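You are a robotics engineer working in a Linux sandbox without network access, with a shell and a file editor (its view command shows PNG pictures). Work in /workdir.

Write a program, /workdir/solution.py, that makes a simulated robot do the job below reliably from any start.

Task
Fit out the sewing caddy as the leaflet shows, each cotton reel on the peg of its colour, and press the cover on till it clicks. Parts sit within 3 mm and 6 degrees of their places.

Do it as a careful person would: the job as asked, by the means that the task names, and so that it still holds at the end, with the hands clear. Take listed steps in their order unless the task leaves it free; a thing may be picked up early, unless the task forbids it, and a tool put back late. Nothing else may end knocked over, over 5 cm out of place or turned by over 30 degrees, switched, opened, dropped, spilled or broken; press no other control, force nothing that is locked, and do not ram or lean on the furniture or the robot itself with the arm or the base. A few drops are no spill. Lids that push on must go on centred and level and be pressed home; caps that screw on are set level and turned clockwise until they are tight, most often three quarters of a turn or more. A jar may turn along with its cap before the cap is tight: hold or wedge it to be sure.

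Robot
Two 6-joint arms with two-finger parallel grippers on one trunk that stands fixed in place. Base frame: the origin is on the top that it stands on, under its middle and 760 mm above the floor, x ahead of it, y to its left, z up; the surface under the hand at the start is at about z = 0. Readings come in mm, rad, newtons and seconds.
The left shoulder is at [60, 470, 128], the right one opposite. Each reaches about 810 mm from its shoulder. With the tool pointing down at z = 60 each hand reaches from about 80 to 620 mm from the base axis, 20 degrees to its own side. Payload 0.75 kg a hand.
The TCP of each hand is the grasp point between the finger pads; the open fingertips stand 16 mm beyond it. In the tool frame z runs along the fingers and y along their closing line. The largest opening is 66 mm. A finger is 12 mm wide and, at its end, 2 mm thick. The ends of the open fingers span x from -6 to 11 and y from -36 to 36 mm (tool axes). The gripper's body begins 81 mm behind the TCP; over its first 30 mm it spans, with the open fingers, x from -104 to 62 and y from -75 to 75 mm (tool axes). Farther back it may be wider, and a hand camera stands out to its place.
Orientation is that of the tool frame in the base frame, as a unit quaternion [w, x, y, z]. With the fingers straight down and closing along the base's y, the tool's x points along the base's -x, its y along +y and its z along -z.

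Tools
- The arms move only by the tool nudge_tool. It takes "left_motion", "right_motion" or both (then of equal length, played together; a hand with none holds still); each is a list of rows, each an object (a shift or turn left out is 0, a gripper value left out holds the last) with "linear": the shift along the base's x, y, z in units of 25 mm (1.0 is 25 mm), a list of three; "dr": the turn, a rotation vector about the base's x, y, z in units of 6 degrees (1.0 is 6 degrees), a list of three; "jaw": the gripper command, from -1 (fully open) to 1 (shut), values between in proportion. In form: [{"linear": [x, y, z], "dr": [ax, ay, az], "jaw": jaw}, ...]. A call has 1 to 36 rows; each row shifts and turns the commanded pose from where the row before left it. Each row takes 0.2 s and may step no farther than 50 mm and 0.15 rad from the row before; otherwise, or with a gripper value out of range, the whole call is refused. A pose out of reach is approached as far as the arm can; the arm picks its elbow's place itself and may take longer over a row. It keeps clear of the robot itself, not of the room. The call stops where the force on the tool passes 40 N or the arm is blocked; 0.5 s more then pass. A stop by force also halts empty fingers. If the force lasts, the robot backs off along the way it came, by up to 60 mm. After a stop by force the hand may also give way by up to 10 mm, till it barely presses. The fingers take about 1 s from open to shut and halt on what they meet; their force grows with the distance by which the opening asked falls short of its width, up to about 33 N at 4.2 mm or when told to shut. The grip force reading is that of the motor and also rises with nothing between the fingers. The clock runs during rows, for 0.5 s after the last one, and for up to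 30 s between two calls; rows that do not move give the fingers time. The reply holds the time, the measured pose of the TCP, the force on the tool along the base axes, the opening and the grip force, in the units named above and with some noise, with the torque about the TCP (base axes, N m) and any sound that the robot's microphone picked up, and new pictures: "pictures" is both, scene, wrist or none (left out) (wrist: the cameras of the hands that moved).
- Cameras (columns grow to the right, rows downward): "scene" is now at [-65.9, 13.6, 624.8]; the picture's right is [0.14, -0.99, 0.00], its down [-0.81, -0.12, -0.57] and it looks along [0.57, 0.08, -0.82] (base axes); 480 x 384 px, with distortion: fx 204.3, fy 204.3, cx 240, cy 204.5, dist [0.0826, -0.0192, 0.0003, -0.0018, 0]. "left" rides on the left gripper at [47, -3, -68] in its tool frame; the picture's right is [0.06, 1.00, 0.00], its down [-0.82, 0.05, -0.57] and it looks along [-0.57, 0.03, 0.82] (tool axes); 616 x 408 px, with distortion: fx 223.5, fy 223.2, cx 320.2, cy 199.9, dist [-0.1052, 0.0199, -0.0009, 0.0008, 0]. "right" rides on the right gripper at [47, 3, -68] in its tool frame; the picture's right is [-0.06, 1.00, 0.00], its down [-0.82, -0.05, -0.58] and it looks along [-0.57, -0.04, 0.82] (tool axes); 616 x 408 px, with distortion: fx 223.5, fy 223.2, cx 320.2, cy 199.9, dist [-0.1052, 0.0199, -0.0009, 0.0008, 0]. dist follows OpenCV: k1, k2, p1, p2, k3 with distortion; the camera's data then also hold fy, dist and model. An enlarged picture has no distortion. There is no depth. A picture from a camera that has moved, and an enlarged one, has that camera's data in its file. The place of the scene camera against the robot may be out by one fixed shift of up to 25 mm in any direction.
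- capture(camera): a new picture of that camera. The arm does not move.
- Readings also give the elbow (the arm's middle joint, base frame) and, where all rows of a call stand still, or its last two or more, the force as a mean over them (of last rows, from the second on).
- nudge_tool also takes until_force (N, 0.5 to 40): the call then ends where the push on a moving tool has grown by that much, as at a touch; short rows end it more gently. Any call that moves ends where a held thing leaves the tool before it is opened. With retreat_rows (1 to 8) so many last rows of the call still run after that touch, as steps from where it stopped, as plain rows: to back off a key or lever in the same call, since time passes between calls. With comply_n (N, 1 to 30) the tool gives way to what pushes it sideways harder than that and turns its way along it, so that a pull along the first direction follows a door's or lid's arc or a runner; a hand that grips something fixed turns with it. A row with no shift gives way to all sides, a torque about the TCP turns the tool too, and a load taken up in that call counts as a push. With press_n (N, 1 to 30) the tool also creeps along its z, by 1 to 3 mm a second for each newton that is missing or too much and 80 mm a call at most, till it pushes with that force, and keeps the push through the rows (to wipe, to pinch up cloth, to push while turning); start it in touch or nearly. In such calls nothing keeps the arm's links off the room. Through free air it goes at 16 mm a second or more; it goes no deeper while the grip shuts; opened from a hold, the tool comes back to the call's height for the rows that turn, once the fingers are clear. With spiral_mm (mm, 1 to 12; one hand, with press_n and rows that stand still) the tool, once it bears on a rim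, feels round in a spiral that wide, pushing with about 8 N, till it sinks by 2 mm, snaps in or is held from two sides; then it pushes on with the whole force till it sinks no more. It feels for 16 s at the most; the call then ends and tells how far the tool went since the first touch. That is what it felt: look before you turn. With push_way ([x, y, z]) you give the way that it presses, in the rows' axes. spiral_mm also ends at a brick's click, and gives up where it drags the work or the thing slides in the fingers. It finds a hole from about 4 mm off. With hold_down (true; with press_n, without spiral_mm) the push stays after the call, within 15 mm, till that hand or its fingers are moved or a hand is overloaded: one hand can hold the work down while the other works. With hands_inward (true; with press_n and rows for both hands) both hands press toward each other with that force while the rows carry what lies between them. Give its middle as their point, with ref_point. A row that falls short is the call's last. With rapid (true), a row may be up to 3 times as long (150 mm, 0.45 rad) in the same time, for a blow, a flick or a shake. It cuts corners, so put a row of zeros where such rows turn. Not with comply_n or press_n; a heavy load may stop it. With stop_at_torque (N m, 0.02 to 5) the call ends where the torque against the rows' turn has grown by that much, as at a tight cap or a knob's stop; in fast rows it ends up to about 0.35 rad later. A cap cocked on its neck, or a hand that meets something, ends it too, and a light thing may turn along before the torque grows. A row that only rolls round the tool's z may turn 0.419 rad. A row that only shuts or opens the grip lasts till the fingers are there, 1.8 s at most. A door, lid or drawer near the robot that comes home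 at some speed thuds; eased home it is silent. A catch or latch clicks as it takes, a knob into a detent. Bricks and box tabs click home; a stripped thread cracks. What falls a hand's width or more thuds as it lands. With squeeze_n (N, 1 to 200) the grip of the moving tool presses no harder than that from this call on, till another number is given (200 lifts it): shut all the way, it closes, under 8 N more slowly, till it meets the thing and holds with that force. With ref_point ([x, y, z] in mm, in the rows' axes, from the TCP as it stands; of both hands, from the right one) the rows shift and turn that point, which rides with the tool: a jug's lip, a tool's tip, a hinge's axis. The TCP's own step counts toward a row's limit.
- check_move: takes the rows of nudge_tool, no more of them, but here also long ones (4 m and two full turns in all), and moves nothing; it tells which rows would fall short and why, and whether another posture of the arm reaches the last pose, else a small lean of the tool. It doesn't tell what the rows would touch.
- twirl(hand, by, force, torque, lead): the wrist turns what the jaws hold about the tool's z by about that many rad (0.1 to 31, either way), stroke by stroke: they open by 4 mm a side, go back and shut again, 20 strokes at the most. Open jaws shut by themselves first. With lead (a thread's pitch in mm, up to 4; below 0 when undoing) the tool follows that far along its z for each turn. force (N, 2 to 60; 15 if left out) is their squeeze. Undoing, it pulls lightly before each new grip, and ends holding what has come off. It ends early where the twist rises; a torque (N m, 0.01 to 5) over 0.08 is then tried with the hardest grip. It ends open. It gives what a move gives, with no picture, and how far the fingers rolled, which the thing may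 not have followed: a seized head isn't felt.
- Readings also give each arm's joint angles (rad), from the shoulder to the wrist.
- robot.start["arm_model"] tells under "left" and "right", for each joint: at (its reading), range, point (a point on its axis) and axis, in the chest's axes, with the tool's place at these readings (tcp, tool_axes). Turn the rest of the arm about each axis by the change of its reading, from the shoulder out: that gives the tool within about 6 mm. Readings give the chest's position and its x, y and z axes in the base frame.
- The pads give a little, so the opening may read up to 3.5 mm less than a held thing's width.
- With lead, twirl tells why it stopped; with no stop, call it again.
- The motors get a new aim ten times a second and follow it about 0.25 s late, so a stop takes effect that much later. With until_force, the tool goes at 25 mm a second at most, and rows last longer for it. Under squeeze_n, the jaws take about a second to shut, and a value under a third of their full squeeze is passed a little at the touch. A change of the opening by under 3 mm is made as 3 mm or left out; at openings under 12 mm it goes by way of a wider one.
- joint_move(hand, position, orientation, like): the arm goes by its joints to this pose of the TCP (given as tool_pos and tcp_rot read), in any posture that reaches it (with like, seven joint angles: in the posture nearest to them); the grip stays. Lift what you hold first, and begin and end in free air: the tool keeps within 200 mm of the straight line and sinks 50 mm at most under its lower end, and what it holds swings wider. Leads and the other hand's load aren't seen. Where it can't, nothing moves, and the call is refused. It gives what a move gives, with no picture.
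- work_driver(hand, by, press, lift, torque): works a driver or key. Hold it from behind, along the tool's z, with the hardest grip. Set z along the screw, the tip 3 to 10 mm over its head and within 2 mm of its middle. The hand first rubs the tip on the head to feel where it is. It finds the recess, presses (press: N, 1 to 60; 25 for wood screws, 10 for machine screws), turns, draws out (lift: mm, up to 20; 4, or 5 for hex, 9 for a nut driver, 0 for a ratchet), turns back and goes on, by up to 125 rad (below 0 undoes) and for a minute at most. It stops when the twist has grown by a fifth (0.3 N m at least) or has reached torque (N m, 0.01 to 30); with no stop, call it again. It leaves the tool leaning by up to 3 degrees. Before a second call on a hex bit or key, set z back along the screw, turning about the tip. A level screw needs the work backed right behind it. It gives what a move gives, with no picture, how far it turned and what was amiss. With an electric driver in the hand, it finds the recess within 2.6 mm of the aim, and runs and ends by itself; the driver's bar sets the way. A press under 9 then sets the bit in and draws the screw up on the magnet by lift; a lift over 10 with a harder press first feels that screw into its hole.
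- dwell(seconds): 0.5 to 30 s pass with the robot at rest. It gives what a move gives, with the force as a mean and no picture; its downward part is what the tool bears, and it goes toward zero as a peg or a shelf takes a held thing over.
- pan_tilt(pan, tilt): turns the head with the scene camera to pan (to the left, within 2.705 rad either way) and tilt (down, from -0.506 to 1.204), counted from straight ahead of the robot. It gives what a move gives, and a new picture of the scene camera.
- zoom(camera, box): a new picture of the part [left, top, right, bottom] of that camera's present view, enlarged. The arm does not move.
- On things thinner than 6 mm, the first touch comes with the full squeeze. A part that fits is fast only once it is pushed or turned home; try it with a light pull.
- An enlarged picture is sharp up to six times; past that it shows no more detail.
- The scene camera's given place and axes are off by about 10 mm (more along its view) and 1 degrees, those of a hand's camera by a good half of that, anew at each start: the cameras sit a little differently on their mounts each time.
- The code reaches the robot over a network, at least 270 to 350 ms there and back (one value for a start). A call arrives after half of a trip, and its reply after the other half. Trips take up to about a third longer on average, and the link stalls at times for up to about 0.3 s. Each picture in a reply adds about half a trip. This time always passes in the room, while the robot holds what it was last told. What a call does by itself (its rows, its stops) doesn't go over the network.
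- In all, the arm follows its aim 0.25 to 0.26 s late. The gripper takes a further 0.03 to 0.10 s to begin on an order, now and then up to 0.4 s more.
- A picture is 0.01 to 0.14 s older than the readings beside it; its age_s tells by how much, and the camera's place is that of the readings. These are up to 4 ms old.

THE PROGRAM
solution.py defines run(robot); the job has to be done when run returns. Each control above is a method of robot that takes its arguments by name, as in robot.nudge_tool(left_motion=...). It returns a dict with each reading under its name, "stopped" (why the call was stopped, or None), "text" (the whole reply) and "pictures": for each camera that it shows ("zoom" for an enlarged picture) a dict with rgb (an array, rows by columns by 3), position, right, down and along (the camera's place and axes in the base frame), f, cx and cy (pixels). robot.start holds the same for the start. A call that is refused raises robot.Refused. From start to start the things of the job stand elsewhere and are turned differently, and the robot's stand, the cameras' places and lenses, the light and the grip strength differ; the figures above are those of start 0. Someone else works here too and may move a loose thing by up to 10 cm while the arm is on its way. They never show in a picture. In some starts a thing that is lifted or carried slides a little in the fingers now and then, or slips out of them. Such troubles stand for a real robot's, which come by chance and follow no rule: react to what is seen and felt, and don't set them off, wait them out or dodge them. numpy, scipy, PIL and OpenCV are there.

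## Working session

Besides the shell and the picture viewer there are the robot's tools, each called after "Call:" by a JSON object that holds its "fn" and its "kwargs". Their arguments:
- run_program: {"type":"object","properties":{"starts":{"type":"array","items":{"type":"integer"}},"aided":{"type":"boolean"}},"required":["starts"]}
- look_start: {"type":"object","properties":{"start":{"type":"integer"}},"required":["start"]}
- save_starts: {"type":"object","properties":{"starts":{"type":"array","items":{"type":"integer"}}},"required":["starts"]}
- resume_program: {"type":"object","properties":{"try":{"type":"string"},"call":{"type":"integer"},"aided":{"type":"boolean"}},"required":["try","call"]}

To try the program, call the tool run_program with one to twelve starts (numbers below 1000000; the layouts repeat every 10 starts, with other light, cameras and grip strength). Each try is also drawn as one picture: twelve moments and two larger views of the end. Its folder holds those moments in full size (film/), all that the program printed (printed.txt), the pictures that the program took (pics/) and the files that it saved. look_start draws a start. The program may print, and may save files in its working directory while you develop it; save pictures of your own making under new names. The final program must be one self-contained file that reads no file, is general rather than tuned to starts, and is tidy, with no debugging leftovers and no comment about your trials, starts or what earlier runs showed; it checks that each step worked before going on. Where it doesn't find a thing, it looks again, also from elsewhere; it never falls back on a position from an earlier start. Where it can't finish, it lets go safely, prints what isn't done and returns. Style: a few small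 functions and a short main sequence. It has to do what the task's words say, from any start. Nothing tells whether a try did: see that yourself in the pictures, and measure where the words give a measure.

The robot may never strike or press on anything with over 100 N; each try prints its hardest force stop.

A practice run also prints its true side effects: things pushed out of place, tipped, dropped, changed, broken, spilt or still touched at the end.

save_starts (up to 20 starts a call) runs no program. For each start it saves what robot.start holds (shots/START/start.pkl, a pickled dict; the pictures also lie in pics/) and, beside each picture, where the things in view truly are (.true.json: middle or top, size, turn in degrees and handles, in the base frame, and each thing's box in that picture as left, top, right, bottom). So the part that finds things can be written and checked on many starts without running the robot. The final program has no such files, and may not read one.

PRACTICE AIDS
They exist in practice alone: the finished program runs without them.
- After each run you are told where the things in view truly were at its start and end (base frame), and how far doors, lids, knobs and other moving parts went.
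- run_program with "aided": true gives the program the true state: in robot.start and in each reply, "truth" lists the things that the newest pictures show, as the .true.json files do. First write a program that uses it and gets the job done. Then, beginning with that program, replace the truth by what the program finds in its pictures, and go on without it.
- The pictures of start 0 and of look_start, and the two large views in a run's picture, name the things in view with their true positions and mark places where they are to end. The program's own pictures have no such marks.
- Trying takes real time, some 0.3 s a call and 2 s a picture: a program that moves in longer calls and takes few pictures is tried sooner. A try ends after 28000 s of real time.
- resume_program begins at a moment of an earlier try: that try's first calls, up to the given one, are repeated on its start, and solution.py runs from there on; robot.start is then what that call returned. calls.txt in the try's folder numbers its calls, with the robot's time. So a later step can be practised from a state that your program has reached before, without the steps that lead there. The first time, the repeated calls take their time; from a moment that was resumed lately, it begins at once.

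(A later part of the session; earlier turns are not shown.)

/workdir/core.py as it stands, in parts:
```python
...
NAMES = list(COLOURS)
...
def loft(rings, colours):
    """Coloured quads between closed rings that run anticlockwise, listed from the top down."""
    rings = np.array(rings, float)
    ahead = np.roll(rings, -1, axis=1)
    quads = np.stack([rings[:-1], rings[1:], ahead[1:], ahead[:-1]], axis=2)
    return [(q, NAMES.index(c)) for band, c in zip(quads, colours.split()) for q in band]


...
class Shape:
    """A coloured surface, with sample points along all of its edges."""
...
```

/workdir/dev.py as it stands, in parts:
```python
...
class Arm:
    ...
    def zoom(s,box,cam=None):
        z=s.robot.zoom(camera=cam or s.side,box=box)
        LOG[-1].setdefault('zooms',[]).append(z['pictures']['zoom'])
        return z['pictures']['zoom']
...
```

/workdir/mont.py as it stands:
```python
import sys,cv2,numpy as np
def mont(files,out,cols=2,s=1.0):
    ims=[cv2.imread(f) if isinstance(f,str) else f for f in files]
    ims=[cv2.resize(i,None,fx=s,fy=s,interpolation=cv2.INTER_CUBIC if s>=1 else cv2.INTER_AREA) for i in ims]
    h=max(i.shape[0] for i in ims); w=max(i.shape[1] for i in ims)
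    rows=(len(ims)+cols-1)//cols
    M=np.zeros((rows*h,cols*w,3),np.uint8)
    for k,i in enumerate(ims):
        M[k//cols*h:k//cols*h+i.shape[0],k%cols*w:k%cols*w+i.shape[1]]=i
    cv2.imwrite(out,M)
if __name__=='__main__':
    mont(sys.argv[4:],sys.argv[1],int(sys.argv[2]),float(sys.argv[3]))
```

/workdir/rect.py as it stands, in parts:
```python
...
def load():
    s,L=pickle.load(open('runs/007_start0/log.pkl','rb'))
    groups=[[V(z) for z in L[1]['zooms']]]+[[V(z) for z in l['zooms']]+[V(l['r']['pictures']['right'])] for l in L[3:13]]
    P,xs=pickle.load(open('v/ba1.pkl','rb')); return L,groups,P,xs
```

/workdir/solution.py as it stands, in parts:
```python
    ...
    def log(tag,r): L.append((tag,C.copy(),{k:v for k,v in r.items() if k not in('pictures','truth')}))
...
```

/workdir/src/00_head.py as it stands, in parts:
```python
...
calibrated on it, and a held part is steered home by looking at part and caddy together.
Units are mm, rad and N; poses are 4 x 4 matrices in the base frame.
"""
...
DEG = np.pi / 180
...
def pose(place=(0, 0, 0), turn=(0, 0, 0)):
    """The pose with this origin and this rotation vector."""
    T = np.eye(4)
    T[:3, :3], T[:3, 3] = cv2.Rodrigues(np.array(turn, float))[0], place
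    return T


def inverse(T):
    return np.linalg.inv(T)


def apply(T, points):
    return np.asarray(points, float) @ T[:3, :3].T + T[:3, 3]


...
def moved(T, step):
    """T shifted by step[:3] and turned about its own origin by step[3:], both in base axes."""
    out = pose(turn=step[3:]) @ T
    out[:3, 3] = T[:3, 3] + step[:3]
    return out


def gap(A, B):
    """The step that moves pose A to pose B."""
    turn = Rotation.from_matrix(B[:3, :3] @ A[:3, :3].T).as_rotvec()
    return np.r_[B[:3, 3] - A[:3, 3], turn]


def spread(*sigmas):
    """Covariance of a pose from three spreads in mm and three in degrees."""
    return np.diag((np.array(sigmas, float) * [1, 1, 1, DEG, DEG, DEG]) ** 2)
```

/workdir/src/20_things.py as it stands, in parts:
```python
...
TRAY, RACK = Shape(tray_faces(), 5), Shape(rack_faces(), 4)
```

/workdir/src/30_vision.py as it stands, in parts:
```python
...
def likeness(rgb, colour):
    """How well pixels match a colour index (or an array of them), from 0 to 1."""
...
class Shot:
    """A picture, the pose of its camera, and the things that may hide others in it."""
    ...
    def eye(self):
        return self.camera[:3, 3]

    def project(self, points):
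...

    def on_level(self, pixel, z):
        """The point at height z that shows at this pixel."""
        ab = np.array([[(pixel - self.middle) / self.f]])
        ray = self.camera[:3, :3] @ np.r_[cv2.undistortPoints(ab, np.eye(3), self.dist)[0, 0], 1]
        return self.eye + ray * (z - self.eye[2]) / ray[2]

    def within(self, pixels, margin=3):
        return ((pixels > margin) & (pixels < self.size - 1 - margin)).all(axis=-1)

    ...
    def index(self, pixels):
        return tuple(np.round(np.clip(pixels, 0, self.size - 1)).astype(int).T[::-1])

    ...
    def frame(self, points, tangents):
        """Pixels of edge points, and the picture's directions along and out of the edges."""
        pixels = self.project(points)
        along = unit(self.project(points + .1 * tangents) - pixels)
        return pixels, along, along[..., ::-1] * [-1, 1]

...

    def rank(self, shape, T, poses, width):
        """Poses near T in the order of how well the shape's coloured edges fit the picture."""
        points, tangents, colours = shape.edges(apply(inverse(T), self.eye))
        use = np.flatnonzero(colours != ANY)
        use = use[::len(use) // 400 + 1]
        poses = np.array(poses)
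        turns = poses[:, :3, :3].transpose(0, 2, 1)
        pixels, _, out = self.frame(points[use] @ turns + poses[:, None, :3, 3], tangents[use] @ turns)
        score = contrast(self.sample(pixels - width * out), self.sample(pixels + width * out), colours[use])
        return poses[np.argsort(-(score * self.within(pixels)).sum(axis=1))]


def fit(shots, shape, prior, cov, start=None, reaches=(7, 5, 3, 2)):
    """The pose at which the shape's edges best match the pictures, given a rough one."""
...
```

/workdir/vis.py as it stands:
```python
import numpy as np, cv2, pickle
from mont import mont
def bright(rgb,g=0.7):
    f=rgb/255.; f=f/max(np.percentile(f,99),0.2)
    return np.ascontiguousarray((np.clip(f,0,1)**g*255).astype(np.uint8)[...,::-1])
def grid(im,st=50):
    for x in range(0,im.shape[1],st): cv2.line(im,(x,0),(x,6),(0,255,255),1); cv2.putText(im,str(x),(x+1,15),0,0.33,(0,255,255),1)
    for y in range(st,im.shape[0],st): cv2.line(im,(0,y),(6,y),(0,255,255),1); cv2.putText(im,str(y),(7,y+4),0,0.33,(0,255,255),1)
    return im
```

View /workdir/v/a.png

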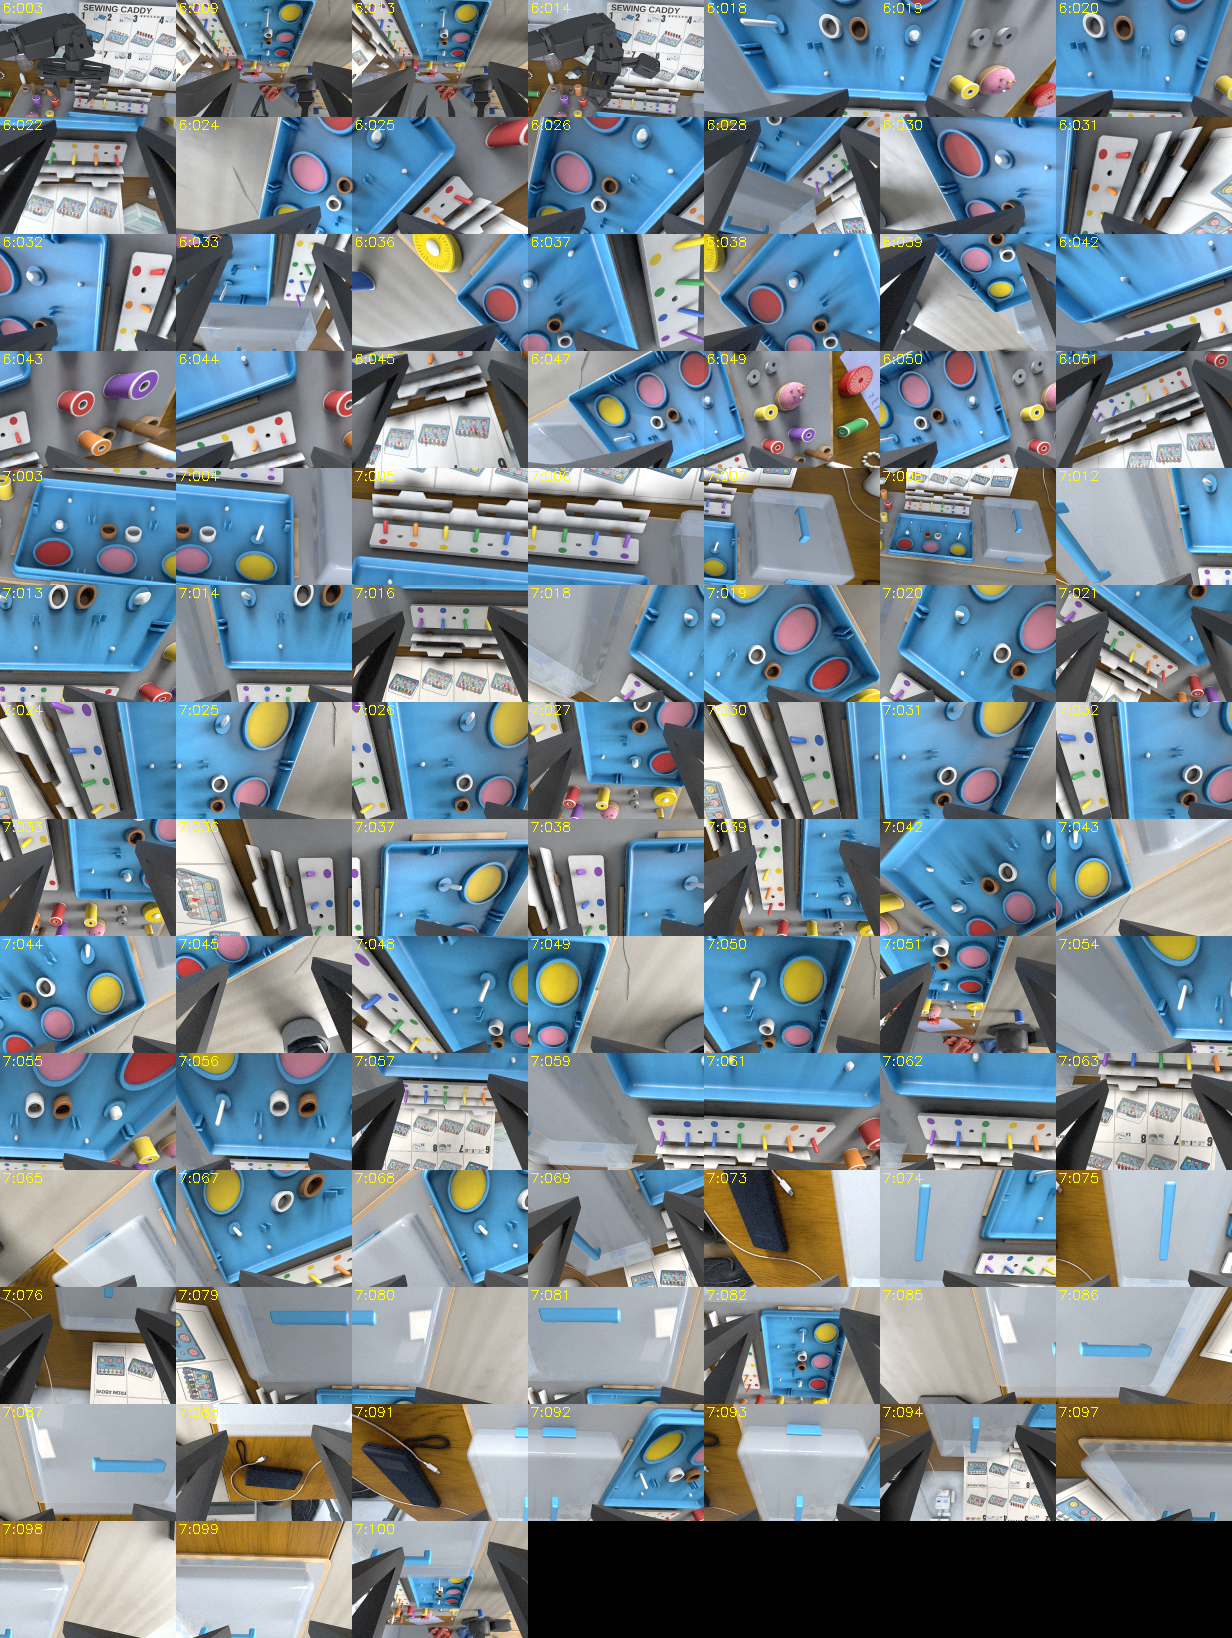

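```bash
cd /workdir && cat >> src/00_head.py <<'E'
E
python - <<'E'
import re
s=open('/workdir/src/00_head.py').read()
s=s.replace("Units are mm, rad and N; poses are 4 x 4 matrices in the base frame.","Units are mm, rad and N. Poses are 4 x 4 matrices in the caddy's frame: its origin lies on\nthe desk under the middle of the tray, and its x runs from the wells to the reels.")
s=s.replace("both in base axes","both in fixed axes")
s=s.replace('''def inverse(T):''','''def poses(places, turns):
    """An array of poses from their origins and a Rotation that holds as many turns."""
    T = np.tile(np.eye(4), (len(turns), 1, 1))
    T[:, :3, :3], T[:, :3, 3] = turns.as_matrix(), places
    return T


def aim(place, heading, lean):
    """The tool pose whose fingers point down, but for a lean toward the heading."""
    return pose(place, heading * Z) @ pose(turn=(np.pi - lean) * Y)


def inverse(T):''')
s=s.replace('''def gap(A, B):''','''def raised(T, height):
    return pose(height * Z) @ T


def gap(A, B):''')
open('/workdir/src/00_head.py','w').write(s)
s=open('/workdir/src/30_vision.py').read()
s=s.replace("def rank(self, shape, T, poses, width):","def rank(self, shape, T, guesses, width):").replace('"""Poses near T in the order','"""Guesses near pose T in the order')
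s=s.replace("""        poses = np.array(poses)
        turns = poses[:, :3, :3]""","""        turns = guesses[:, :3, :3]""").replace("poses[:, None, :3, 3]","guesses[:, None, :3, 3]").replace("return poses[np","return guesses[np")
s=s.rstrip()+'''


def search(shot, shape, prior, cov, draws=1500, tries=4):
    """As fit, where the rough pose may be too far off for its edges to be found from there."""
    steps = np.random.default_rng(0).multivariate_normal(np.zeros(6), cov, draws)
    guesses = poses(prior[:3, 3] + steps[:, :3],
                    Rotation.from_rotvec(steps[:, 3:]) * Rotation.from_matrix(prior[:3, :3]))
    starts = [prior, *shot.rank(shape, prior, guesses, 4)[:tries]]
    return max((fit([shot], shape, prior, cov, start, (10, 7, 5, 3, 2)) for start in starts),
               key=lambda found: found.count * found.share)


'''
open('/workdir/src/30_vision.py','w').write(s)
s=open('/workdir/src/20_things.py').read()
open('/workdir/src/20_things.py','w').write(s.rstrip()+'\n\n\n')
E
cat > src/40_arm.py <<'E'
# ---------------------------------------------------------------- the arms

JOINTS = [0, 1, 3, 4, 5, 6]
UPPER_ARM, FOREARM, HAND = np.array([60, 0, 300]), 300, 199.75
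SAG = np.array([0, 27, 33, 30, 20, 0]) * 1e-6       # rad by which a joint gives, per mm of lever
FRICTION = np.array([5, 12, 8.5, 2.5, 2, 5]) * 1e-3  # rad by which a joint trails its command
WIDEST = 66

# Sections of a finger from its tip back: z, then x from and to, then y beyond half the opening.
FINGER = ((15.6, -1.4, 8.5, 0, 2), (-10, -10.7, 13.7, 2.6, 13.2), (-25, -16.2, 16.7, 4.1, 19.8),
          (-50, -25.3, 21.8, 6.7, 30.7))


def fingers(opening):
    faces = []
    for side in (1, -1):
        rings = [[(x, side * (opening / 2 + y), z)
                  for x, y in ((x0, y0), (x1, y0), (x1, y1), (x0, y1))[::side]]
                 for z, x0, x1, y0, y1 in FINGER]
        faces += loft(rings, 'dark none none')
    return Shape(faces, 1.5)


def camera_of(picture):
    axes = np.array([picture['right'], picture['down'], picture['along']]).T
    return pose(picture['position'], Rotation.from_matrix(axes).as_rotvec())


def enlarge(robot, name, wide, points, least=40):
    """An enlarged picture of the points in a camera's wide view, or None if they are not in it."""
    pixels = wide.project(points)
    low, high = pixels.min(axis=0), pixels.max(axis=0)
    half = wide.size / 2 * min(max(*((high - low) / wide.size), least / wide.size[1]), 1)
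    if not wide.within((low + high) / 2, 0):
        return None
    middle = np.clip((low + high) / 2, half, wide.size - half)
    box = [int(v) for v in np.r_[middle - half, middle + half]]
    shot = Shot(robot.zoom(camera=name, box=box)['pictures']['zoom'], wide.camera)
    shot.blockers = wide.blockers
    return shot


class Arm:
    """One arm, with the errors of its base, its joints and its camera's mount as far as known."""

    def __init__(self, robot, side, base):
        self.robot, self.side, self.base = robot, side, base
        model = robot.start['arm_model'][side]
        self.root = np.add(robot.start['chest position'], model['point'][1])
        self.limits = np.array(model['range'])[JOINTS]
        self.error = np.zeros(15)
        self.cov = np.diag(np.r_[20, 20, 4, np.array([2, .6, .8, 3.5, 2, 2]) * DEG,
                                 6, 4, 12, np.full(3, .6 * DEG)] ** 2)
        self.note(robot.start)
        self.lens = robot.start['pictures'][side]
        self.mount = inverse(self.reading) @ camera_of(self.lens)
        self.command = None

    def chain(self, q):
        """Tool poses in the robot's own frame for rows of joint angles."""
        q = np.atleast_2d(q)
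        upper = Rotation.from_euler('ZY', np.c_[-q[:, 0], q[:, 1]])
        fore = upper * Rotation.from_rotvec(q[:, 2:3] * Y)
        tool = fore * Rotation.from_euler('ZYZ', q[:, 3:] * [-1, 1, -1])
        return poses(self.root + upper.apply(UPPER_ARM) + fore.apply(FOREARM * Z)
                     + tool.apply(HAND * Z), tool)

    def unchain(self, T):
        """The joint angles for tool poses in the robot's own frame; out of reach, it stretches."""
        T = np.reshape(T, (-1, 4, 4))
        x, y, z = (T[:, :3, 3] - HAND * T[:, :3, 2] - self.root).T
        upper, far = np.linalg.norm(UPPER_ARM), np.sqrt(x * x + y * y + z * z)
        heading, slope = np.arctan2(y, x), np.arctan2(np.hypot(x, y), z)
        up, down = (np.arccos(np.clip((a * a + far * far - b * b) / (2 * a * far), -1, 1))
                    for a, b in ((upper, FOREARM), (FOREARM, upper)))
        shoulder = slope - up - np.arctan2(UPPER_ARM[0], UPPER_ARM[2])
        fore = Rotation.from_euler('ZY', np.c_[heading, slope + down])
        wrist = (fore.inv() * Rotation.from_matrix(T[:, :3, :3])).as_euler('ZYZ')
        return np.c_[-heading, shoulder, slope + down - shoulder, wrist * [-1, 1, -1]]

    def joints(self, goals):
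        return self.unchain(inverse(pose(self.error[:3]) @ self.base) @ goals) - self.error[3:9]

    def frames(self, error):
        """Where the tool and its camera are, given these errors."""
        tool = pose(error[:3]) @ self.base @ self.chain(self.q + error[3:9])[0]
        return tool, tool @ moved(self.mount, error[9:])

    @property
    def tool(self):
        return self.frames(self.error)[0]

    @property
    def shoulder(self):
        return apply(self.base, self.root) + self.error[:3]

    def bearing(self, point):
        return np.arctan2(*(point - self.shoulder)[1::-1])

    def note(self, reply):
        w, *xyz = reply[f'{self.side}_tcp_rot']
        self.reading = pose(reply[f'{self.side}_tool_pos'], Rotation.from_quat([*xyz, w]).as_rotvec())
        self.q = self.unchain(self.reading)[0]
        self.opening, self.reply = reply[f'{self.side}_gripper_width'], reply

    def send(self, rows, **options):
        self.note(self.robot.nudge_tool(**{f'{self.side}_motion': rows}, **options))
        return self.reply['stopped']

    def sagging(self, q):
        """The commands at which the joints rest at angles q."""
        def height(angles):
            return (self.chain(angles) @ [0, 0, -110, 1])[:, 2]
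        levers = np.stack([height(q + d) - height(q) for d in 1e-3 * np.eye(6)], axis=1) * 1e3
        return q + SAG * levers

    def anchor(self):
        """Sets the commanded pose anew, so that it is known; to be done in free air."""
        self.command = self.chain(self.sagging(self.q[None]))[0]
        x, y, z, w = Rotation.from_matrix(self.command[:3, :3]).as_quat().tolist()
        self.note(self.robot.joint_move(hand=self.side, position=self.command[:3, 3].tolist(),
                                        orientation=[w, x, y, z]))

    def route(self, goals, pace):
        """Joint angles row by row: along straight lines, or by the joints where the tool turns far."""
        here, path, t = self.tool, [self.q], np.linspace(0, 1, 41)[:, None]
        for goal in goals:
            step = gap(here, goal)
            if np.linalg.norm(step[3:]) < .2:
                fine = self.joints(np.array([moved(here, step * k) for k in t]))
            else:
                fine = path[-1] + t * (self.joints(goal) - path[-1])
            T = self.chain(fine)
            shifts = np.linalg.norm(np.diff(T[:, :3, 3], axis=0), axis=1)
            turns = np.linalg.norm(np.diff(T[:, :3, :3], axis=0), axis=(1, 2)) / np.sqrt(2)
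            cost = np.r_[0, np.cumsum(np.maximum(shifts / pace, turns / .11) + 1e-6)]
            marks = np.linspace(0, cost[-1], int(cost[-1]) + 2)[1:]
            path += list(np.transpose([np.interp(marks, cost, angles) for angles in fine.T]))
            here = goal
        return np.array(path)

    def go(self, *goals, pace=32, opening=None, **options):
        """Moves through the poses, leading each joint by its sag and friction; tells of a stop."""
        path = self.route(goals, pace)
        leads = list(itertools.accumulate(np.diff(path, axis=0), initial=np.zeros(6),
                                          func=lambda lead, step: np.clip(lead + step / .001, -1, 1)))
        leads = np.array(leads[1:] + [leads[-1]] * 2 + [leads[-1] * [0, 0, 0, 1, 1, 1]])
        rows = []
        for T in self.chain(self.sagging(np.r_[path[1:], [path[-1]] * 3]) + leads * FRICTION):
            step, self.command = gap(self.command, T), T
            parts = int(max(np.linalg.norm(step[:3]) / 49, np.linalg.norm(step[3:]) / .149)) + 1
            rows += [{'linear': (step[:3] / 25 / parts).tolist(),
                      'dr': (step[3:] / (6 * DEG) / parts).tolist()}] * parts
        if opening is not None:
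            rows[0] = {**rows[0], 'jaw': 1 - 2 * opening / WIDEST}
        for first in range(0, len(rows), 36):
            if self.send(rows[first:first + 36], **options):
                self.command = self.chain(self.sagging(self.q[None]))[0]
                return self.reply['stopped']
        return None

    def settle(self, goal, point=(0, 0, 0)):
        """Brings a point of the tool right over its place in the goal.

        The wrist has little friction, so the last of the way is made by swinging about it.
        """
        for attempt in range(6):
            tool = self.tool
            miss = apply(goal, point) - apply(tool, point)
            if attempt < 2 and (np.linalg.norm(miss[:2]) > 2 or abs(miss[2]) > 1.5):
                self.go(goal)
            elif np.linalg.norm(miss[:2]) > .35:
                wrist = apply(tool, -HAND * Z)
                swing = np.cross(Z, miss) / (apply(tool, point) - wrist)[2]
                self.go(pose(wrist, swing) @ pose(-wrist) @ tool)
            else:
                break

    def view(self, picture=None):
        """What the hand's camera shows; with a picture given, only where things would show."""
        tool, camera = self.frames(self.error)
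        shot = Shot(picture or self.robot.capture(camera=self.side)['pictures'][self.side], camera)
        shot.blockers = [(fingers(self.opening), tool)]
        return shot

    def close_up(self, points):
        return enlarge(self.robot, self.side, self.view(self.lens), points, 80)

    def calibrate(self, shot, shape, carried=False):
        """Updates the errors from a picture of the caddy or of the fingers; tells if they were seen."""
        def seen(error):
            tool, camera = self.frames(error)
            return shot.camera @ inverse(camera) @ (tool if carried else np.eye(4))

        def slope(error):
            return np.array([gap(seen(error), seen(error + d)) for d in 1e-4 * np.eye(15)]).T * 1e4

        if not carried:
            self.cov[:3, :3] += .3 ** 2 * np.eye(3)
        J, error = slope(self.error), self.error
        cov = J @ self.cov @ J.T + spread(.6, .6, .6, .15, .15, .15)
        rough = np.trace(cov[:3, :3]) > 9
        found = (search if rough else fit)(*(shot if rough else [shot],), shape, seen(error), cov)
        if found.share < .4 or found.count < 40:
            return False
        noise = inverse(found.info / 3 + inverse(100 * cov)) + spread(.15, .15, .15, .07, .07, .07)
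        for _ in range(3):
            J = slope(error)
            gain = self.cov @ J.T @ inverse(J @ self.cov @ J.T + noise)
            error = self.error + gain @ (gap(seen(error), found.pose) + J @ (error - self.error))
        print('   cal', self.side, '%.2f' % found.share, found.count, gap(seen(self.error), found.pose) / [1, 1, 1, DEG, DEG, DEG])
        self.error, self.cov = error, self.cov - gain @ J @ self.cov
        return True


E
cat build.sh; ./build.sh; cat > t8.py <<'E'
from tools import *
class R: pass
for run in ('008_start0','008_start15'):
    st,L=pickle.load(open(f'runs/{run}/log.pkl','rb')); r=R(); r.start=st
    for h in ('left','right'):
        a=Arm(r,h,pose((-312.2+10,-15-10,0))); e=[]
        D=[d for d in L if d['side']==h and h in d['r']['pictures']]
        for d in D:
            a.note(d['r']); e.append(a.q-np.array(d['r'][h+'_joint angles'])[JOINTS])
        print(run,h,np.mean(e,0)*1e3,np.std(e,0)*1e3)
        t=time.time()
        d=D[5]; a.note(d['r']); sh=a.view(d['zooms'][0]); sh.blockers=[]; print(a.calibrate(sh,fingers(a.opening),True),a.error[9:]/[1,1,1,DEG,DEG,DEG],time.time()-t)
        for d in D[6:45:3]:
            a.note(d['r']); ok=a.calibrate(a.view(d['r']['pictures'][h]),TRAY)
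            if not ok: print('fail')
        print(a.error[:3],a.error[3:9]/DEG,a.error[9:]/[1,1,1,DEG,DEG,DEG],time.time()-t)
E
python t8.py
```

```text
#!/bin/bash
# builds core.py (everything but dev hooks) and solution.py
cd /workdir; cat src/[0-9]*.py > core.py
008_start0 left [-0.07 -1.88  2.27  0.18 -1.27  0.67] [0.71 0.95 1.34 1.22 1.49 1.44]
   cal left 0.55 79 [-0.13  0.94 -0.7   0.2  -0.19 -0.49]
True [-0.8  -0.55 -0.71  0.28 -0.02 -0.46] 0.15055608749389648
   cal left 0.84 494 [  2.67 -13.82  -0.07  -1.13   1.84  -0.09]
   cal left 0.80 365 [-0.19  0.34 -0.52 -0.13 -0.05 -0.1 ]
   cal left 0.78 469 [ 0.1   0.14  0.43 -0.12  0.01  0.01]
   cal left 0.85 490 [-0.17  0.09 -0.02  0.07 -0.13 -0.06]
   cal left 0.85 452 [-0.25  0.09  0.24  0.16  0.05  0.05]
   cal left 0.85 502 [ 0.15 -0.19 -0.09  0.01  0.06  0.  ]
   cal left 0.61 407 [ 0.32 -0.87  0.08 -0.14  0.02  0.02]
   cal left 0.68 424 [ 0.02 -0.05 -0.69  0.   -0.08 -0.02]
   cal left 0.72 288 [ 0.58  0.01  0.44 -0.04 -0.   -0.03]
   cal left 0.89 498 [-0.46  0.25 -0.34  0.03  0.1   0.02]
   cal left 0.87 587 [-0.24  0.23  0.34  0.17 -0.    0.09]
   cal left 0.81 400 [-0.08  0.13 -0.68 -0.08  0.1  -0.09]
   cal left 0.66 310 [ 0.59 -0.34 -0.54 -0.13 -0.15 -0.01]
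[-9.6   8.27  0.02] [ 0.47  0.04  0.16 -1.99  0.34  0.52] [-0.83 -0.54 -0.61  0.36 -0.01 -0.45] 1.2538492679595947
008_start0 right [-1940.73    -1.78     2.17  -154.77    -1.02   681.9 ] [ 249.2     1.03    1.44  377.34    1.46 1501.08]
   cal right 0.50 72 [ -0.21   5.35 -14.31   0.06   0.24   0.33]
True [  4.09  -3.37 -14.21   0.11  -0.05   0.26] 0.13359379768371582
   cal right 0.86 423 [ 5.13 -8.96  4.02  2.82  5.17 -5.45]
   cal right 0.89 374 [-1.82 -1.5  -0.26 -0.35  0.59  0.16]
   cal right 0.66 381 [ 0.29  0.31  0.39  0.06 -0.18 -0.07]
   cal right 0.79 455 [ 0.17 -0.05  0.43  0.03 -0.03  0.  ]
   cal right 0.84 536 [ 0.34 -0.03  0.71  0.04 -0.01  0.09]
   cal right 0.88 540 [-0.26 -0.3  -0.06 -0.04  0.05 -0.08]
   cal right 0.75 438 [-0.29 -0.21 -0.57 -0.06 -0.16 -0.05]
   cal right 0.78 551 [-0.11  0.26  0.2   0.    0.09  0.04]
   cal right 0.85 494 [ 0.4   0.1   0.28 -0.05 -0.05  0.02]
   cal right 0.88 526 [ 0.12 -0.44  0.45 -0.19  0.02  0.02]
   cal right 0.84 582 [-0.14  0.44  0.03  0.1   0.06 -0.  ]
   cal right 0.87 322 [-0.15  0.14 -0.41  0.02 -0.04 -0.09]
   cal right 0.80 517 [-0.13 -0.12 -0.55  0.03  0.06  0.04]
[-13.91  15.25  -1.74] [-1.38  0.06 -0.09  4.88 -0.8   2.85] [  3.72  -3.28 -14.21   0.15   0.15   0.26] 1.1498870849609375
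008_start15 left [-0.02 -1.81  1.93  0.02 -0.38  0.91] [0.66 1.02 1.43 1.09 1.51 1.18]
   cal left 0.54 74 [-7.57  2.57  6.91 -0.32  0.36 -0.05]
True [-6.82  3.81  6.9  -0.35 -0.02  0.01] 0.15221738815307617
   cal left 0.90 496 [  1.89 -16.67  -2.6   -2.     2.03   0.28]
   cal left 0.84 371 [-0.47  0.98  0.51 -0.21  0.02  0.31]
   cal left 0.83 519 [-0.19  0.14  0.07 -0.14 -0.03  0.06]
   cal left 0.89 491 [ 0.01 -0.04  0.03 -0.05 -0.13 -0.05]
   cal left 0.83 411 [-0.06  0.29  0.05  0.14 -0.09  0.05]
   cal left 0.85 453 [-0.15 -0.2  -0.06  0.07  0.01 -0.06]
   cal left 0.67 455 [ 1.09 -0.56  0.05 -0.11 -0.02  0.09]
   cal left 0.75 499 [-0.03 -0.95 -0.07  0.01 -0.06 -0.03]
   cal left 0.78 266 [ 0.02  0.78 -0.04 -0.05  0.01 -0.11]
   cal left 0.93 513 [-0.44 -0.12  0.01  0.    0.14 -0.04]
   cal left 0.88 557 [ 0.51  0.03  0.    0.05 -0.13  0.02]
   cal left 0.81 371 [-0.43 -0.11 -0.23 -0.    0.1   0.04]
   cal left 0.71 322 [ 0.37 -0.05  0.05 -0.07 -0.08  0.01]
[-8.6   8.01 -2.66] [ 0.91  0.23 -0.87 -2.86  1.71  0.28] [-7.16  3.96  6.86 -0.24  0.25  0.05] 0.9665045738220215
008_start15 right [-1928.94    -1.73     1.94  -190.34    -0.54   701.18] [ 245.6     0.95    1.36  361.92    1.45 1486.44]
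   cal right 0.52 75 [  2.06   6.17 -17.01   0.19   0.49  -0.26]
True [  6.28  -1.84 -16.92   0.37  -0.04  -0.29] 0.1377546787261963
   cal right 0.82 440 [ 12.49 -10.16  -1.75  -0.92  -1.25   0.4 ]
   cal right 0.80 335 [-1.81 -1.93 -0.89 -0.26  0.51 -0.08]
   cal right 0.60 346 [ 2.13 -0.67 -1.07 -0.13 -0.44 -0.04]
   cal right 0.71 373 [ 0.48 -0.53 -0.12 -0.11  0.12 -0.17]
   cal right 0.77 502 [-0.26  0.5   1.16  0.01  0.13 -0.09]
   cal right 0.86 537 [ 0.4  -0.69  0.21 -0.13  0.07 -0.1 ]
   cal right 0.66 396 [-0.3  -0.12 -1.11 -0.12 -0.21  0.01]
   cal right 0.75 525 [-0.63  0.1   0.29 -0.05  0.09  0.06]
   cal right 0.77 476 [ 0.14 -0.17  0.33 -0.06  0.11  0.06]
   cal right 0.85 540 [-0.03  0.16  0.3  -0.08  0.09 -0.02]
   cal right 0.76 518 [-0.29  0.53  0.23  0.02  0.18  0.07]
   cal right 0.83 348 [ 0.13 -0.65 -1.05 -0.06  0.12 -0.05]
   cal right 0.73 450 [ 0.18  0.35 -0.23  0.08  0.03 -0.04]
[-9.69  8.72 -0.91] [ 0.79 -0.11 -0.05 -2.38  0.24  1.25] [  6.41  -1.52 -16.68   0.49  -0.13  -0.23] 1.1687870025634766
```

```bash
cd /workdir && python - <<'E'
s=open('src/40_arm.py').read().replace("np.array([60, 0, 300])","np.array([59.55, 0, 300])"); open('src/40_arm.py','w').write(s)
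s=open('src/30_vision.py').read()
a=s.index("    def on_level"); b=s.index("    def within")
s=s[:a]+'''    def on_level(self, pixels, z):
        """The points at height z that show at these pixels."""
        ab = cv2.undistortPoints((pixels[:, None] - self.middle) / self.f, np.eye(3), self.dist)
        rays = np.c_[ab[:, 0], np.ones(len(ab))] @ self.camera[:3, :3].T
        return self.eye + rays * (z - self.eye[2]) / rays[:, 2:]

'''+s[b:]
open('src/30_vision.py','w').write(s)
E
cat > src/50_setup.py <<'E'
# ---------------------------------------------------------------- getting ready

class Unfinished(Exception):
    """A step that could not be done."""


def around(T, *half):
    """The corners of a box about a pose."""
    return apply(T, np.array(list(itertools.product((-1, 1), repeat=3))) * half)


def park(arm):
    """Takes the arm up and out to its own side, clear of the work and of the head's view."""
    heading = arm.bearing(apply(arm.base, arm.root * [1, 1.2, 1] + 300 * X))
    rest = aim(apply(pose(arm.shoulder, heading * Z), [270, 0, 170]), heading, 0)
    arm.go(raised(arm.tool, max(230 - arm.tool[2, 3], 0)), rest)


def find_tray(robot):
    """The head's wide view, and the tray's pose as the head sees it from the robot's frame."""
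    for pan, tilt in ((.2, 1), (-.2, .9), (.6, .9)):
        picture = robot.pan_tilt(pan=pan, tilt=tilt)['pictures']['scene']
        wide = Shot(picture, camera_of(picture))
        mask = cv2.morphologyEx(np.uint8(likeness(wide.rgb, NAMES.index('tray')) > .5),
                                cv2.MORPH_OPEN, np.ones((3, 3)))
        outlines = cv2.findContours(mask, cv2.RETR_EXTERNAL, cv2.CHAIN_APPROX_SIMPLE)[0]
        for outline in sorted(outlines, key=cv2.contourArea, reverse=True)[:3]:
            middle, size, angle = cv2.minAreaRect(np.float32(wide.on_level(outline[:, 0], 25)[:, :2]))
            angle = (angle + 90 * (size[0] > size[1]) + 90) % 180 - 90
            guesses = [pose((*middle, 0), (angle + turn) * DEG * Z) for turn in (0, 180)]
            shot = enlarge(robot, 'scene', wide, around(guesses[0], 120, 160, 30))
            found = max((search(shot, TRAY, T, spread(8, 8, 15, 1, 1, 2)) for T in guesses),
                        key=lambda found: found.count)
            if found.share > .45:
                print('tray', found.share, found.count, gap(np.eye(4), found.pose))
                return wide, found.pose
    raise Unfinished('the tray was not found')


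def viewpoint(point, heading, lean, distance):
    """The tool pose whose fingers point at a point from this far."""
    return aim(point, heading, lean) @ pose(-distance * Z)


def calibrate(arm):
    """Shows the hand's camera its own fingers, and the caddy from several sides."""
    inward, bearing = -np.sign(arm.root[1]), arm.bearing(np.zeros(3))
    views = ((0, 10, 170), (50, 15, 140), (-50, 25, 150), (10, 35, 170), (-90, 0, 140), (0, 0, 200))
    fingers_seen = views_taken = 0
    for turn, lean, distance in views:
        arm.go(viewpoint((0, -30 * inward, 20), bearing + inward * turn * DEG, lean * DEG, distance))
        if fingers_seen < 2:
            shot = arm.close_up(around(arm.tool, 20, 55, 20))
            shot.blockers = []
            fingers_seen += arm.calibrate(shot, fingers(arm.opening), carried=True)
        views_taken += arm.calibrate(arm.view(), TRAY)
        if views_taken == 4 and fingers_seen:
            return
    raise Unfinished(f'the {arm.side} arm could not be calibrated')


def get_ready(robot):
    """Parks the arms, finds the caddy and takes it as the frame; gives arms and head's view."""
    arms = [Arm(robot, side, np.eye(4)) for side in ('left', 'right')]
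    for arm in arms:
        arm.anchor()
        park(arm)
    head, tray = find_tray(robot)
    head.camera = inverse(tray) @ head.camera
    for arm in arms:
        arm.base = inverse(pose(tray[:3, 3] * [1, 1, 0], np.arctan2(tray[1, 0], tray[0, 0]) * Z))
        calibrate(arm)
        park(arm)
    return arms, head


E
./build.sh; cat > solution.py <<'E'
import sys; sys.path.insert(0,'/workdir')
from core import *
import pickle
np.set_printoptions(precision=2,suppress=True,linewidth=190)
U=np.array([1,1,1,DEG,DEG,DEG])
def run(robot):
    (left,right),head=get_ready(robot); S={'head':head}
    S['scene']=[enlarge(robot,'scene',head,around(pose(c),130,130,0)) for c in ((150,300,20),(-100,300,20),(200,-50,60))]
    a=left
    targets=[(130,177,30),(130,237,30),(169,360,12),(79,367,9),(54,232,25),(-67,177,18),(-67,237,20),(-6,213,15),(-77,397,6),(200,290,40),(190,230,40)]
    S['parts']=[]
    for i,p in enumerate(targets):
        p=np.array(p,float)
        for turn,lean,d in ((0,15,95),(70 if i%2 else -70,25,95)):
            G=viewpoint(p,a.bearing(p)+turn*DEG,lean*DEG,d); G[2,3]=max(G[2,3],125)
            a.go(raised(G,40)); e0=gap(a.tool,raised(G,40))/U
            a.go(G,pace=15); e1=gap(a.tool,G)/U
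            a.settle(G); e2=gap(a.tool,G)/U
            sh=a.close_up(around(pose(p),35,35,35)); 
            S['parts'].append((i,p,sh))
            a.note(robot.dwell(seconds=1.5)); e3=gap(a.tool,G)/U
            a.go(raised(G,-8),pace=4); e4=gap(a.tool,raised(G,-8))/U
            print(i,e0[:3],e1[:3],e2[:3],e3[:3],e4[:3],e4[3:].round(1))
            a.go(raised(G,50))
    pickle.dump(S,open('log.pkl','wb'))
E
```

```text
(no output)
```

Call:
{"fn": "run_program", "kwargs": {"starts": [0]}}

```text
start 0: the program ran to its end; ended at 538 s after 271 calls; force stops 0; side effects: none; picture: runs/010_start0/film.png
truly, at the start (base frame, mm): reel rack middle [458.0, 15.0, 35.0], turned -90.0 degrees; red cotton reel middle [442.0, 192.0, 29.0], turned -90.0 degrees; orange cotton reel middle [507.0, 223.0, 29.0], turned 43.0 degrees; yellow cotton reel middle [375.0, 192.0, 29.0], turned -90.0 degrees; green cotton reel middle [481.0, 375.0, 12.0], turned -177.0 degrees; blue cotton reel middle [103.0, 253.0, 20.0], turned 7.0 degrees; purple cotton reel middle [442.0, 252.0, 29.0], turned -90.0 degrees; long divider middle [510.0, 15.0, 27.0], turned -90.0 degrees; short divider middle [540.0, 90.0, 27.0], turned -90.0 degrees; short divider middle [540.0, -60.0, 27.0], turned -90.0 degrees; needle wheel middle [391.0, 382.0, 9.0], turned -170.0 degrees; tape measure middle [245.0, 192.0, 18.0], turned -90.0 degrees; pin cushion middle [366.0, 247.0, 25.0], turned 162.0 degrees; brass thimble middle [245.0, 252.0, 20.0], turned -90.0 degrees; white bobbin middle [235.0, 412.0, 6.0], turned -21.0 degrees; white bobbin middle [306.0, 228.0, 15.0], turned 15.0 degrees
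truly, at the end (base frame, mm): reel rack middle [458.0, 15.0, 35.0], turned -90.0 degrees; red cotton reel middle [442.0, 192.0, 29.0], turned -90.0 degrees; orange cotton reel middle [507.0, 223.0, 29.0], turned 43.0 degrees; yellow cotton reel middle [375.0, 192.0, 29.0], turned -90.0 degrees; green cotton reel middle [481.0, 375.0, 12.0], turned -177.0 degrees; blue cotton reel middle [103.0, 253.0, 20.0], turned 7.0 degrees; purple cotton reel middle [442.0, 252.0, 29.0], turned -90.0 degrees; long divider middle [510.0, 15.0, 27.0], turned -90.0 degrees; short divider middle [540.0, 90.0, 27.0], turned -90.0 degrees; short divider middle [540.0, -60.0, 27.0], turned -90.0 degrees; needle wheel middle [391.0, 382.0, 9.0], turned -170.0 degrees; tape measure middle [245.0, 192.0, 18.0], turned -90.0 degrees; pin cushion middle [366.0, 247.0, 25.0], turned 162.0 degrees; brass thimble middle [245.0, 252.0, 20.0], turned -90.0 degrees; white bobbin middle [235.0, 412.0, 6.0], turned -21.0 degrees; white bobbin middle [306.0, 228.0, 15.0], turned 15.0 degrees
] [-0.13 -0.44  0.11] [ 0.79 -0.93  2.96] [-0.4 -0.3 -0. ]
0 [-0.19 -1.33  3.15] [-1.66  0.26  3.98] [ 0.34 -0.26  0.82] [ 0.04 -0.26  0.82] [-0.92 -0.93  4.21] [-0.3 -0.1  0.2]
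1 [-0.13 -0.18  2.05] [ 0.21 -0.78  2.83] [-0.17 -0.26  1.26] [-0.37 -0.16  1.16] [-1.32  0.76  3.53] [ 0.1 -0.2 -0.2]
1 [-1.03 -0.88  3.55] [0.16 0.94 3.43] [0.27 1.41 1.75] [0.07 1.41 1.75] [-0.36  0.72  3.13] [-0.  -0.1 -0.1]
2 [-1.52 -1.32  0.41] [-2.3  -1.25  2.39] [-0.5  -0.07  2.01] [-0.3  -0.07  2.11] [-0.4  -0.56  4.06] [-0.2 -0.4 -0.1]
2 [-0.85 -0.99  3.47] [0.4  0.05 4.49] [-0.41  0.05  3.49] [-0.21 -0.46  3.78] [ 0.43 -0.09  3.34] [ 0.  -0.3  0. ]
3 [ 0.57 -0.44  0.29] [-0.56  0.37  2.03] [0.25 0.16 1.16] [0.25 0.17 1.26] [ 0.36 -0.5   3.3 ] [-0.3 -0.5  0. ]
3 [-0.89 -0.73  1.69] [-0.85 -0.29  1.97] [-0.34 -0.21 -0.12] [-0.14 -0.31  0.18] [-0.59  0.6   3.18] [-0.  -0.2  0.1]
4 [-1.31  0.46  0.21] [-0.19 -0.3   3.35] [-0.11 -0.2   0.56] [-0.11 -0.2   0.56] [-0.24  0.6   3.22] [-0.2 -0.5 -0.1]
4 [-0.89  0.14  1.76] [-0.7   0.21  3.99] [ 0.55 -1.05  0.8 ] [ 0.45 -0.95  0.7 ] [ 0.36 -0.84  3.24] [-0.2 -0.2 -0.1]
5 [-1.6  -0.87 -0.01] [ 0.12 -0.26  2.39] [ 0.08  0.25 -1.4 ] [ 0.09  0.14 -1.2 ] [ 0.39 -1.55  3.12] [-0.3  0.   0. ]
5 [-0.41 -0.04  2.79] [0.18 1.23 1.75] [ 0.08 -0.28  0.46] [ 0.08 -0.18  0.45] [0.9  0.51 2.18] [-0.4 -0.3  0. ]
6 [-0.37  1.04 -0.37] [ 0.92 -0.83  3.1 ] [0.13 0.09 0.73] [-0.07  0.19  0.63] [-0.45 -0.74  2.87] [-0.4 -0.3  0.1]
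6 [-0.58  0.05  3.21] [-0.49 -1.03  5.28] [-1.28 -0.03  1.73] [-1.18 -0.03  1.83] [-0.54 -0.29  3.22] [-0.3 -0.3 -0.1]
7 [-2.31  2.05  1.94] [-0.58  1.45  2.25] [ 0.18 -0.29  0.94] [-0.03  0.01  0.53] [-0.88  0.13  2.93] [-0.2 -0.3  0.2]
7 [-0.66  0.94  3.39] [ 0.23 -0.1   2.98] [0.83 0.16 1.92] [0.63 0.36 1.92] [-0.35  0.41  4.48] [-0.3 -0.4 -0.1]
8 [-1.41 -0.67 -0.92] [-0.4  -0.17  1.77] [-1.21  0.24  1.28] [-1.11  0.25  1.48] [-0.32  0.54  2.41] [ 0.1 -0.2  0.2]
8 [0.4  0.64 1.56] [-1.42 -1.06  1.98] [-0.43 -0.29 -0.09] [-0.43 -0.29 -0.09] [-1.47 -0.68  2.2 ] [-0.1  0.  -0.2]
9 [-0.05  0.22  2.17] [-0.39 -0.01  3.48] [-0.9   0.5   4.26] [-0.7   0.5   4.65] [0.02 0.69 2.17] [-0.1 -0.1 -0.1]
9 [-0.46  0.2   3.52] [0.54 1.33 4.  ] [0.23 0.75 4.88] [0.14 0.55 5.08] [0.41 0.7  1.71] [ 0.  -0.2 -0.2]
10 [0.13 1.31 3.84] [ 0.05 -0.13  3.68] [ 0.15 -0.12  4.08] [-0.15  0.08  3.87] [1.89 0.35 2.11] [ 0.  -0.3  0.4]
10 [-2.15 -0.5   4.28] [0.04 0.05 5.32] [-0.65  0.06  5.73] [-0.55 -0.13  5.93] [-0.4  -0.29  3.6 ] [-0.2  0.1 -0. ]
```

```bash
cd /workdir && head -16 runs/010_start0/printed.txt; python -c "
from tools import *
S=pickle.load(open('runs/010_start0/log.pkl','rb'))
mont([bright(sh.rgb) for i,p,sh in S['parts'][:12]],'v/a.png',3,.75)
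mont([bright(sh.rgb) for i,p,sh in S['parts'][12:]],'v/b.png',3,.75)"
```

```text
tray 0.9137709137709138 710 [329.88  19.08   4.75   0.01  -0.    -0.  ]
   cal left 0.56 81 [ 0.13  0.84 -0.77  0.15 -0.33 -0.43]
   cal left 0.79 431 [-23.93  -9.48   3.59  -1.16   1.56  -0.01]
   cal left 0.62 90 [-0.03  0.01 -0.04  0.01 -0.08  0.03]
   cal left 0.70 470 [-0.66  0.43 -0.62 -0.1  -0.01  0.04]
   cal left 0.80 556 [-1.2  -0.09 -0.91  0.18  0.15  0.06]
   cal left 0.74 473 [ 1.55  0.1   1.46 -0.19 -0.39  0.24]
   cal right 0.56 81 [ -0.3    7.36 -13.25   0.05   0.1    0.31]
   cal right 0.80 416 [-31.77  -2.22   2.64   2.25   5.07  -4.17]
   cal right 0.62 89 [ 0.05  0.06 -0.07 -0.1   0.06  0.15]
   cal right 0.75 487 [-0.84 -0.3   0.39 -0.06  0.24  0.08]
   cal right 0.87 598 [ 0.02  0.79  1.17 -0.02 -0.18  0.04]
   cal right 0.79 524 [ 0.27 -0.33 -0.37  0.07  0.11 -0.02]
0 [-0.46  2.71  3.55] [-0.33  0.1   2.4 ] [-0.13 -0.44  0.11] [-0.13 -0.44  0.11] [ 0.79 -0.93  2.96] [-0.4 -0.3 -0. ]
0 [-0.19 -1.33  3.15] [-1.66  0.26  3.98] [ 0.34 -0.26  0.82] [ 0.04 -0.26  0.82] [-0.92 -0.93  4.21] [-0.3 -0.1  0.2]
1 [-0.13 -0.18  2.05] [ 0.21 -0.78  2.83] [-0.17 -0.26  1.26] [-0.37 -0.16  1.16] [-1.32  0.76  3.53] [ 0.1 -0.2 -0.2]
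```

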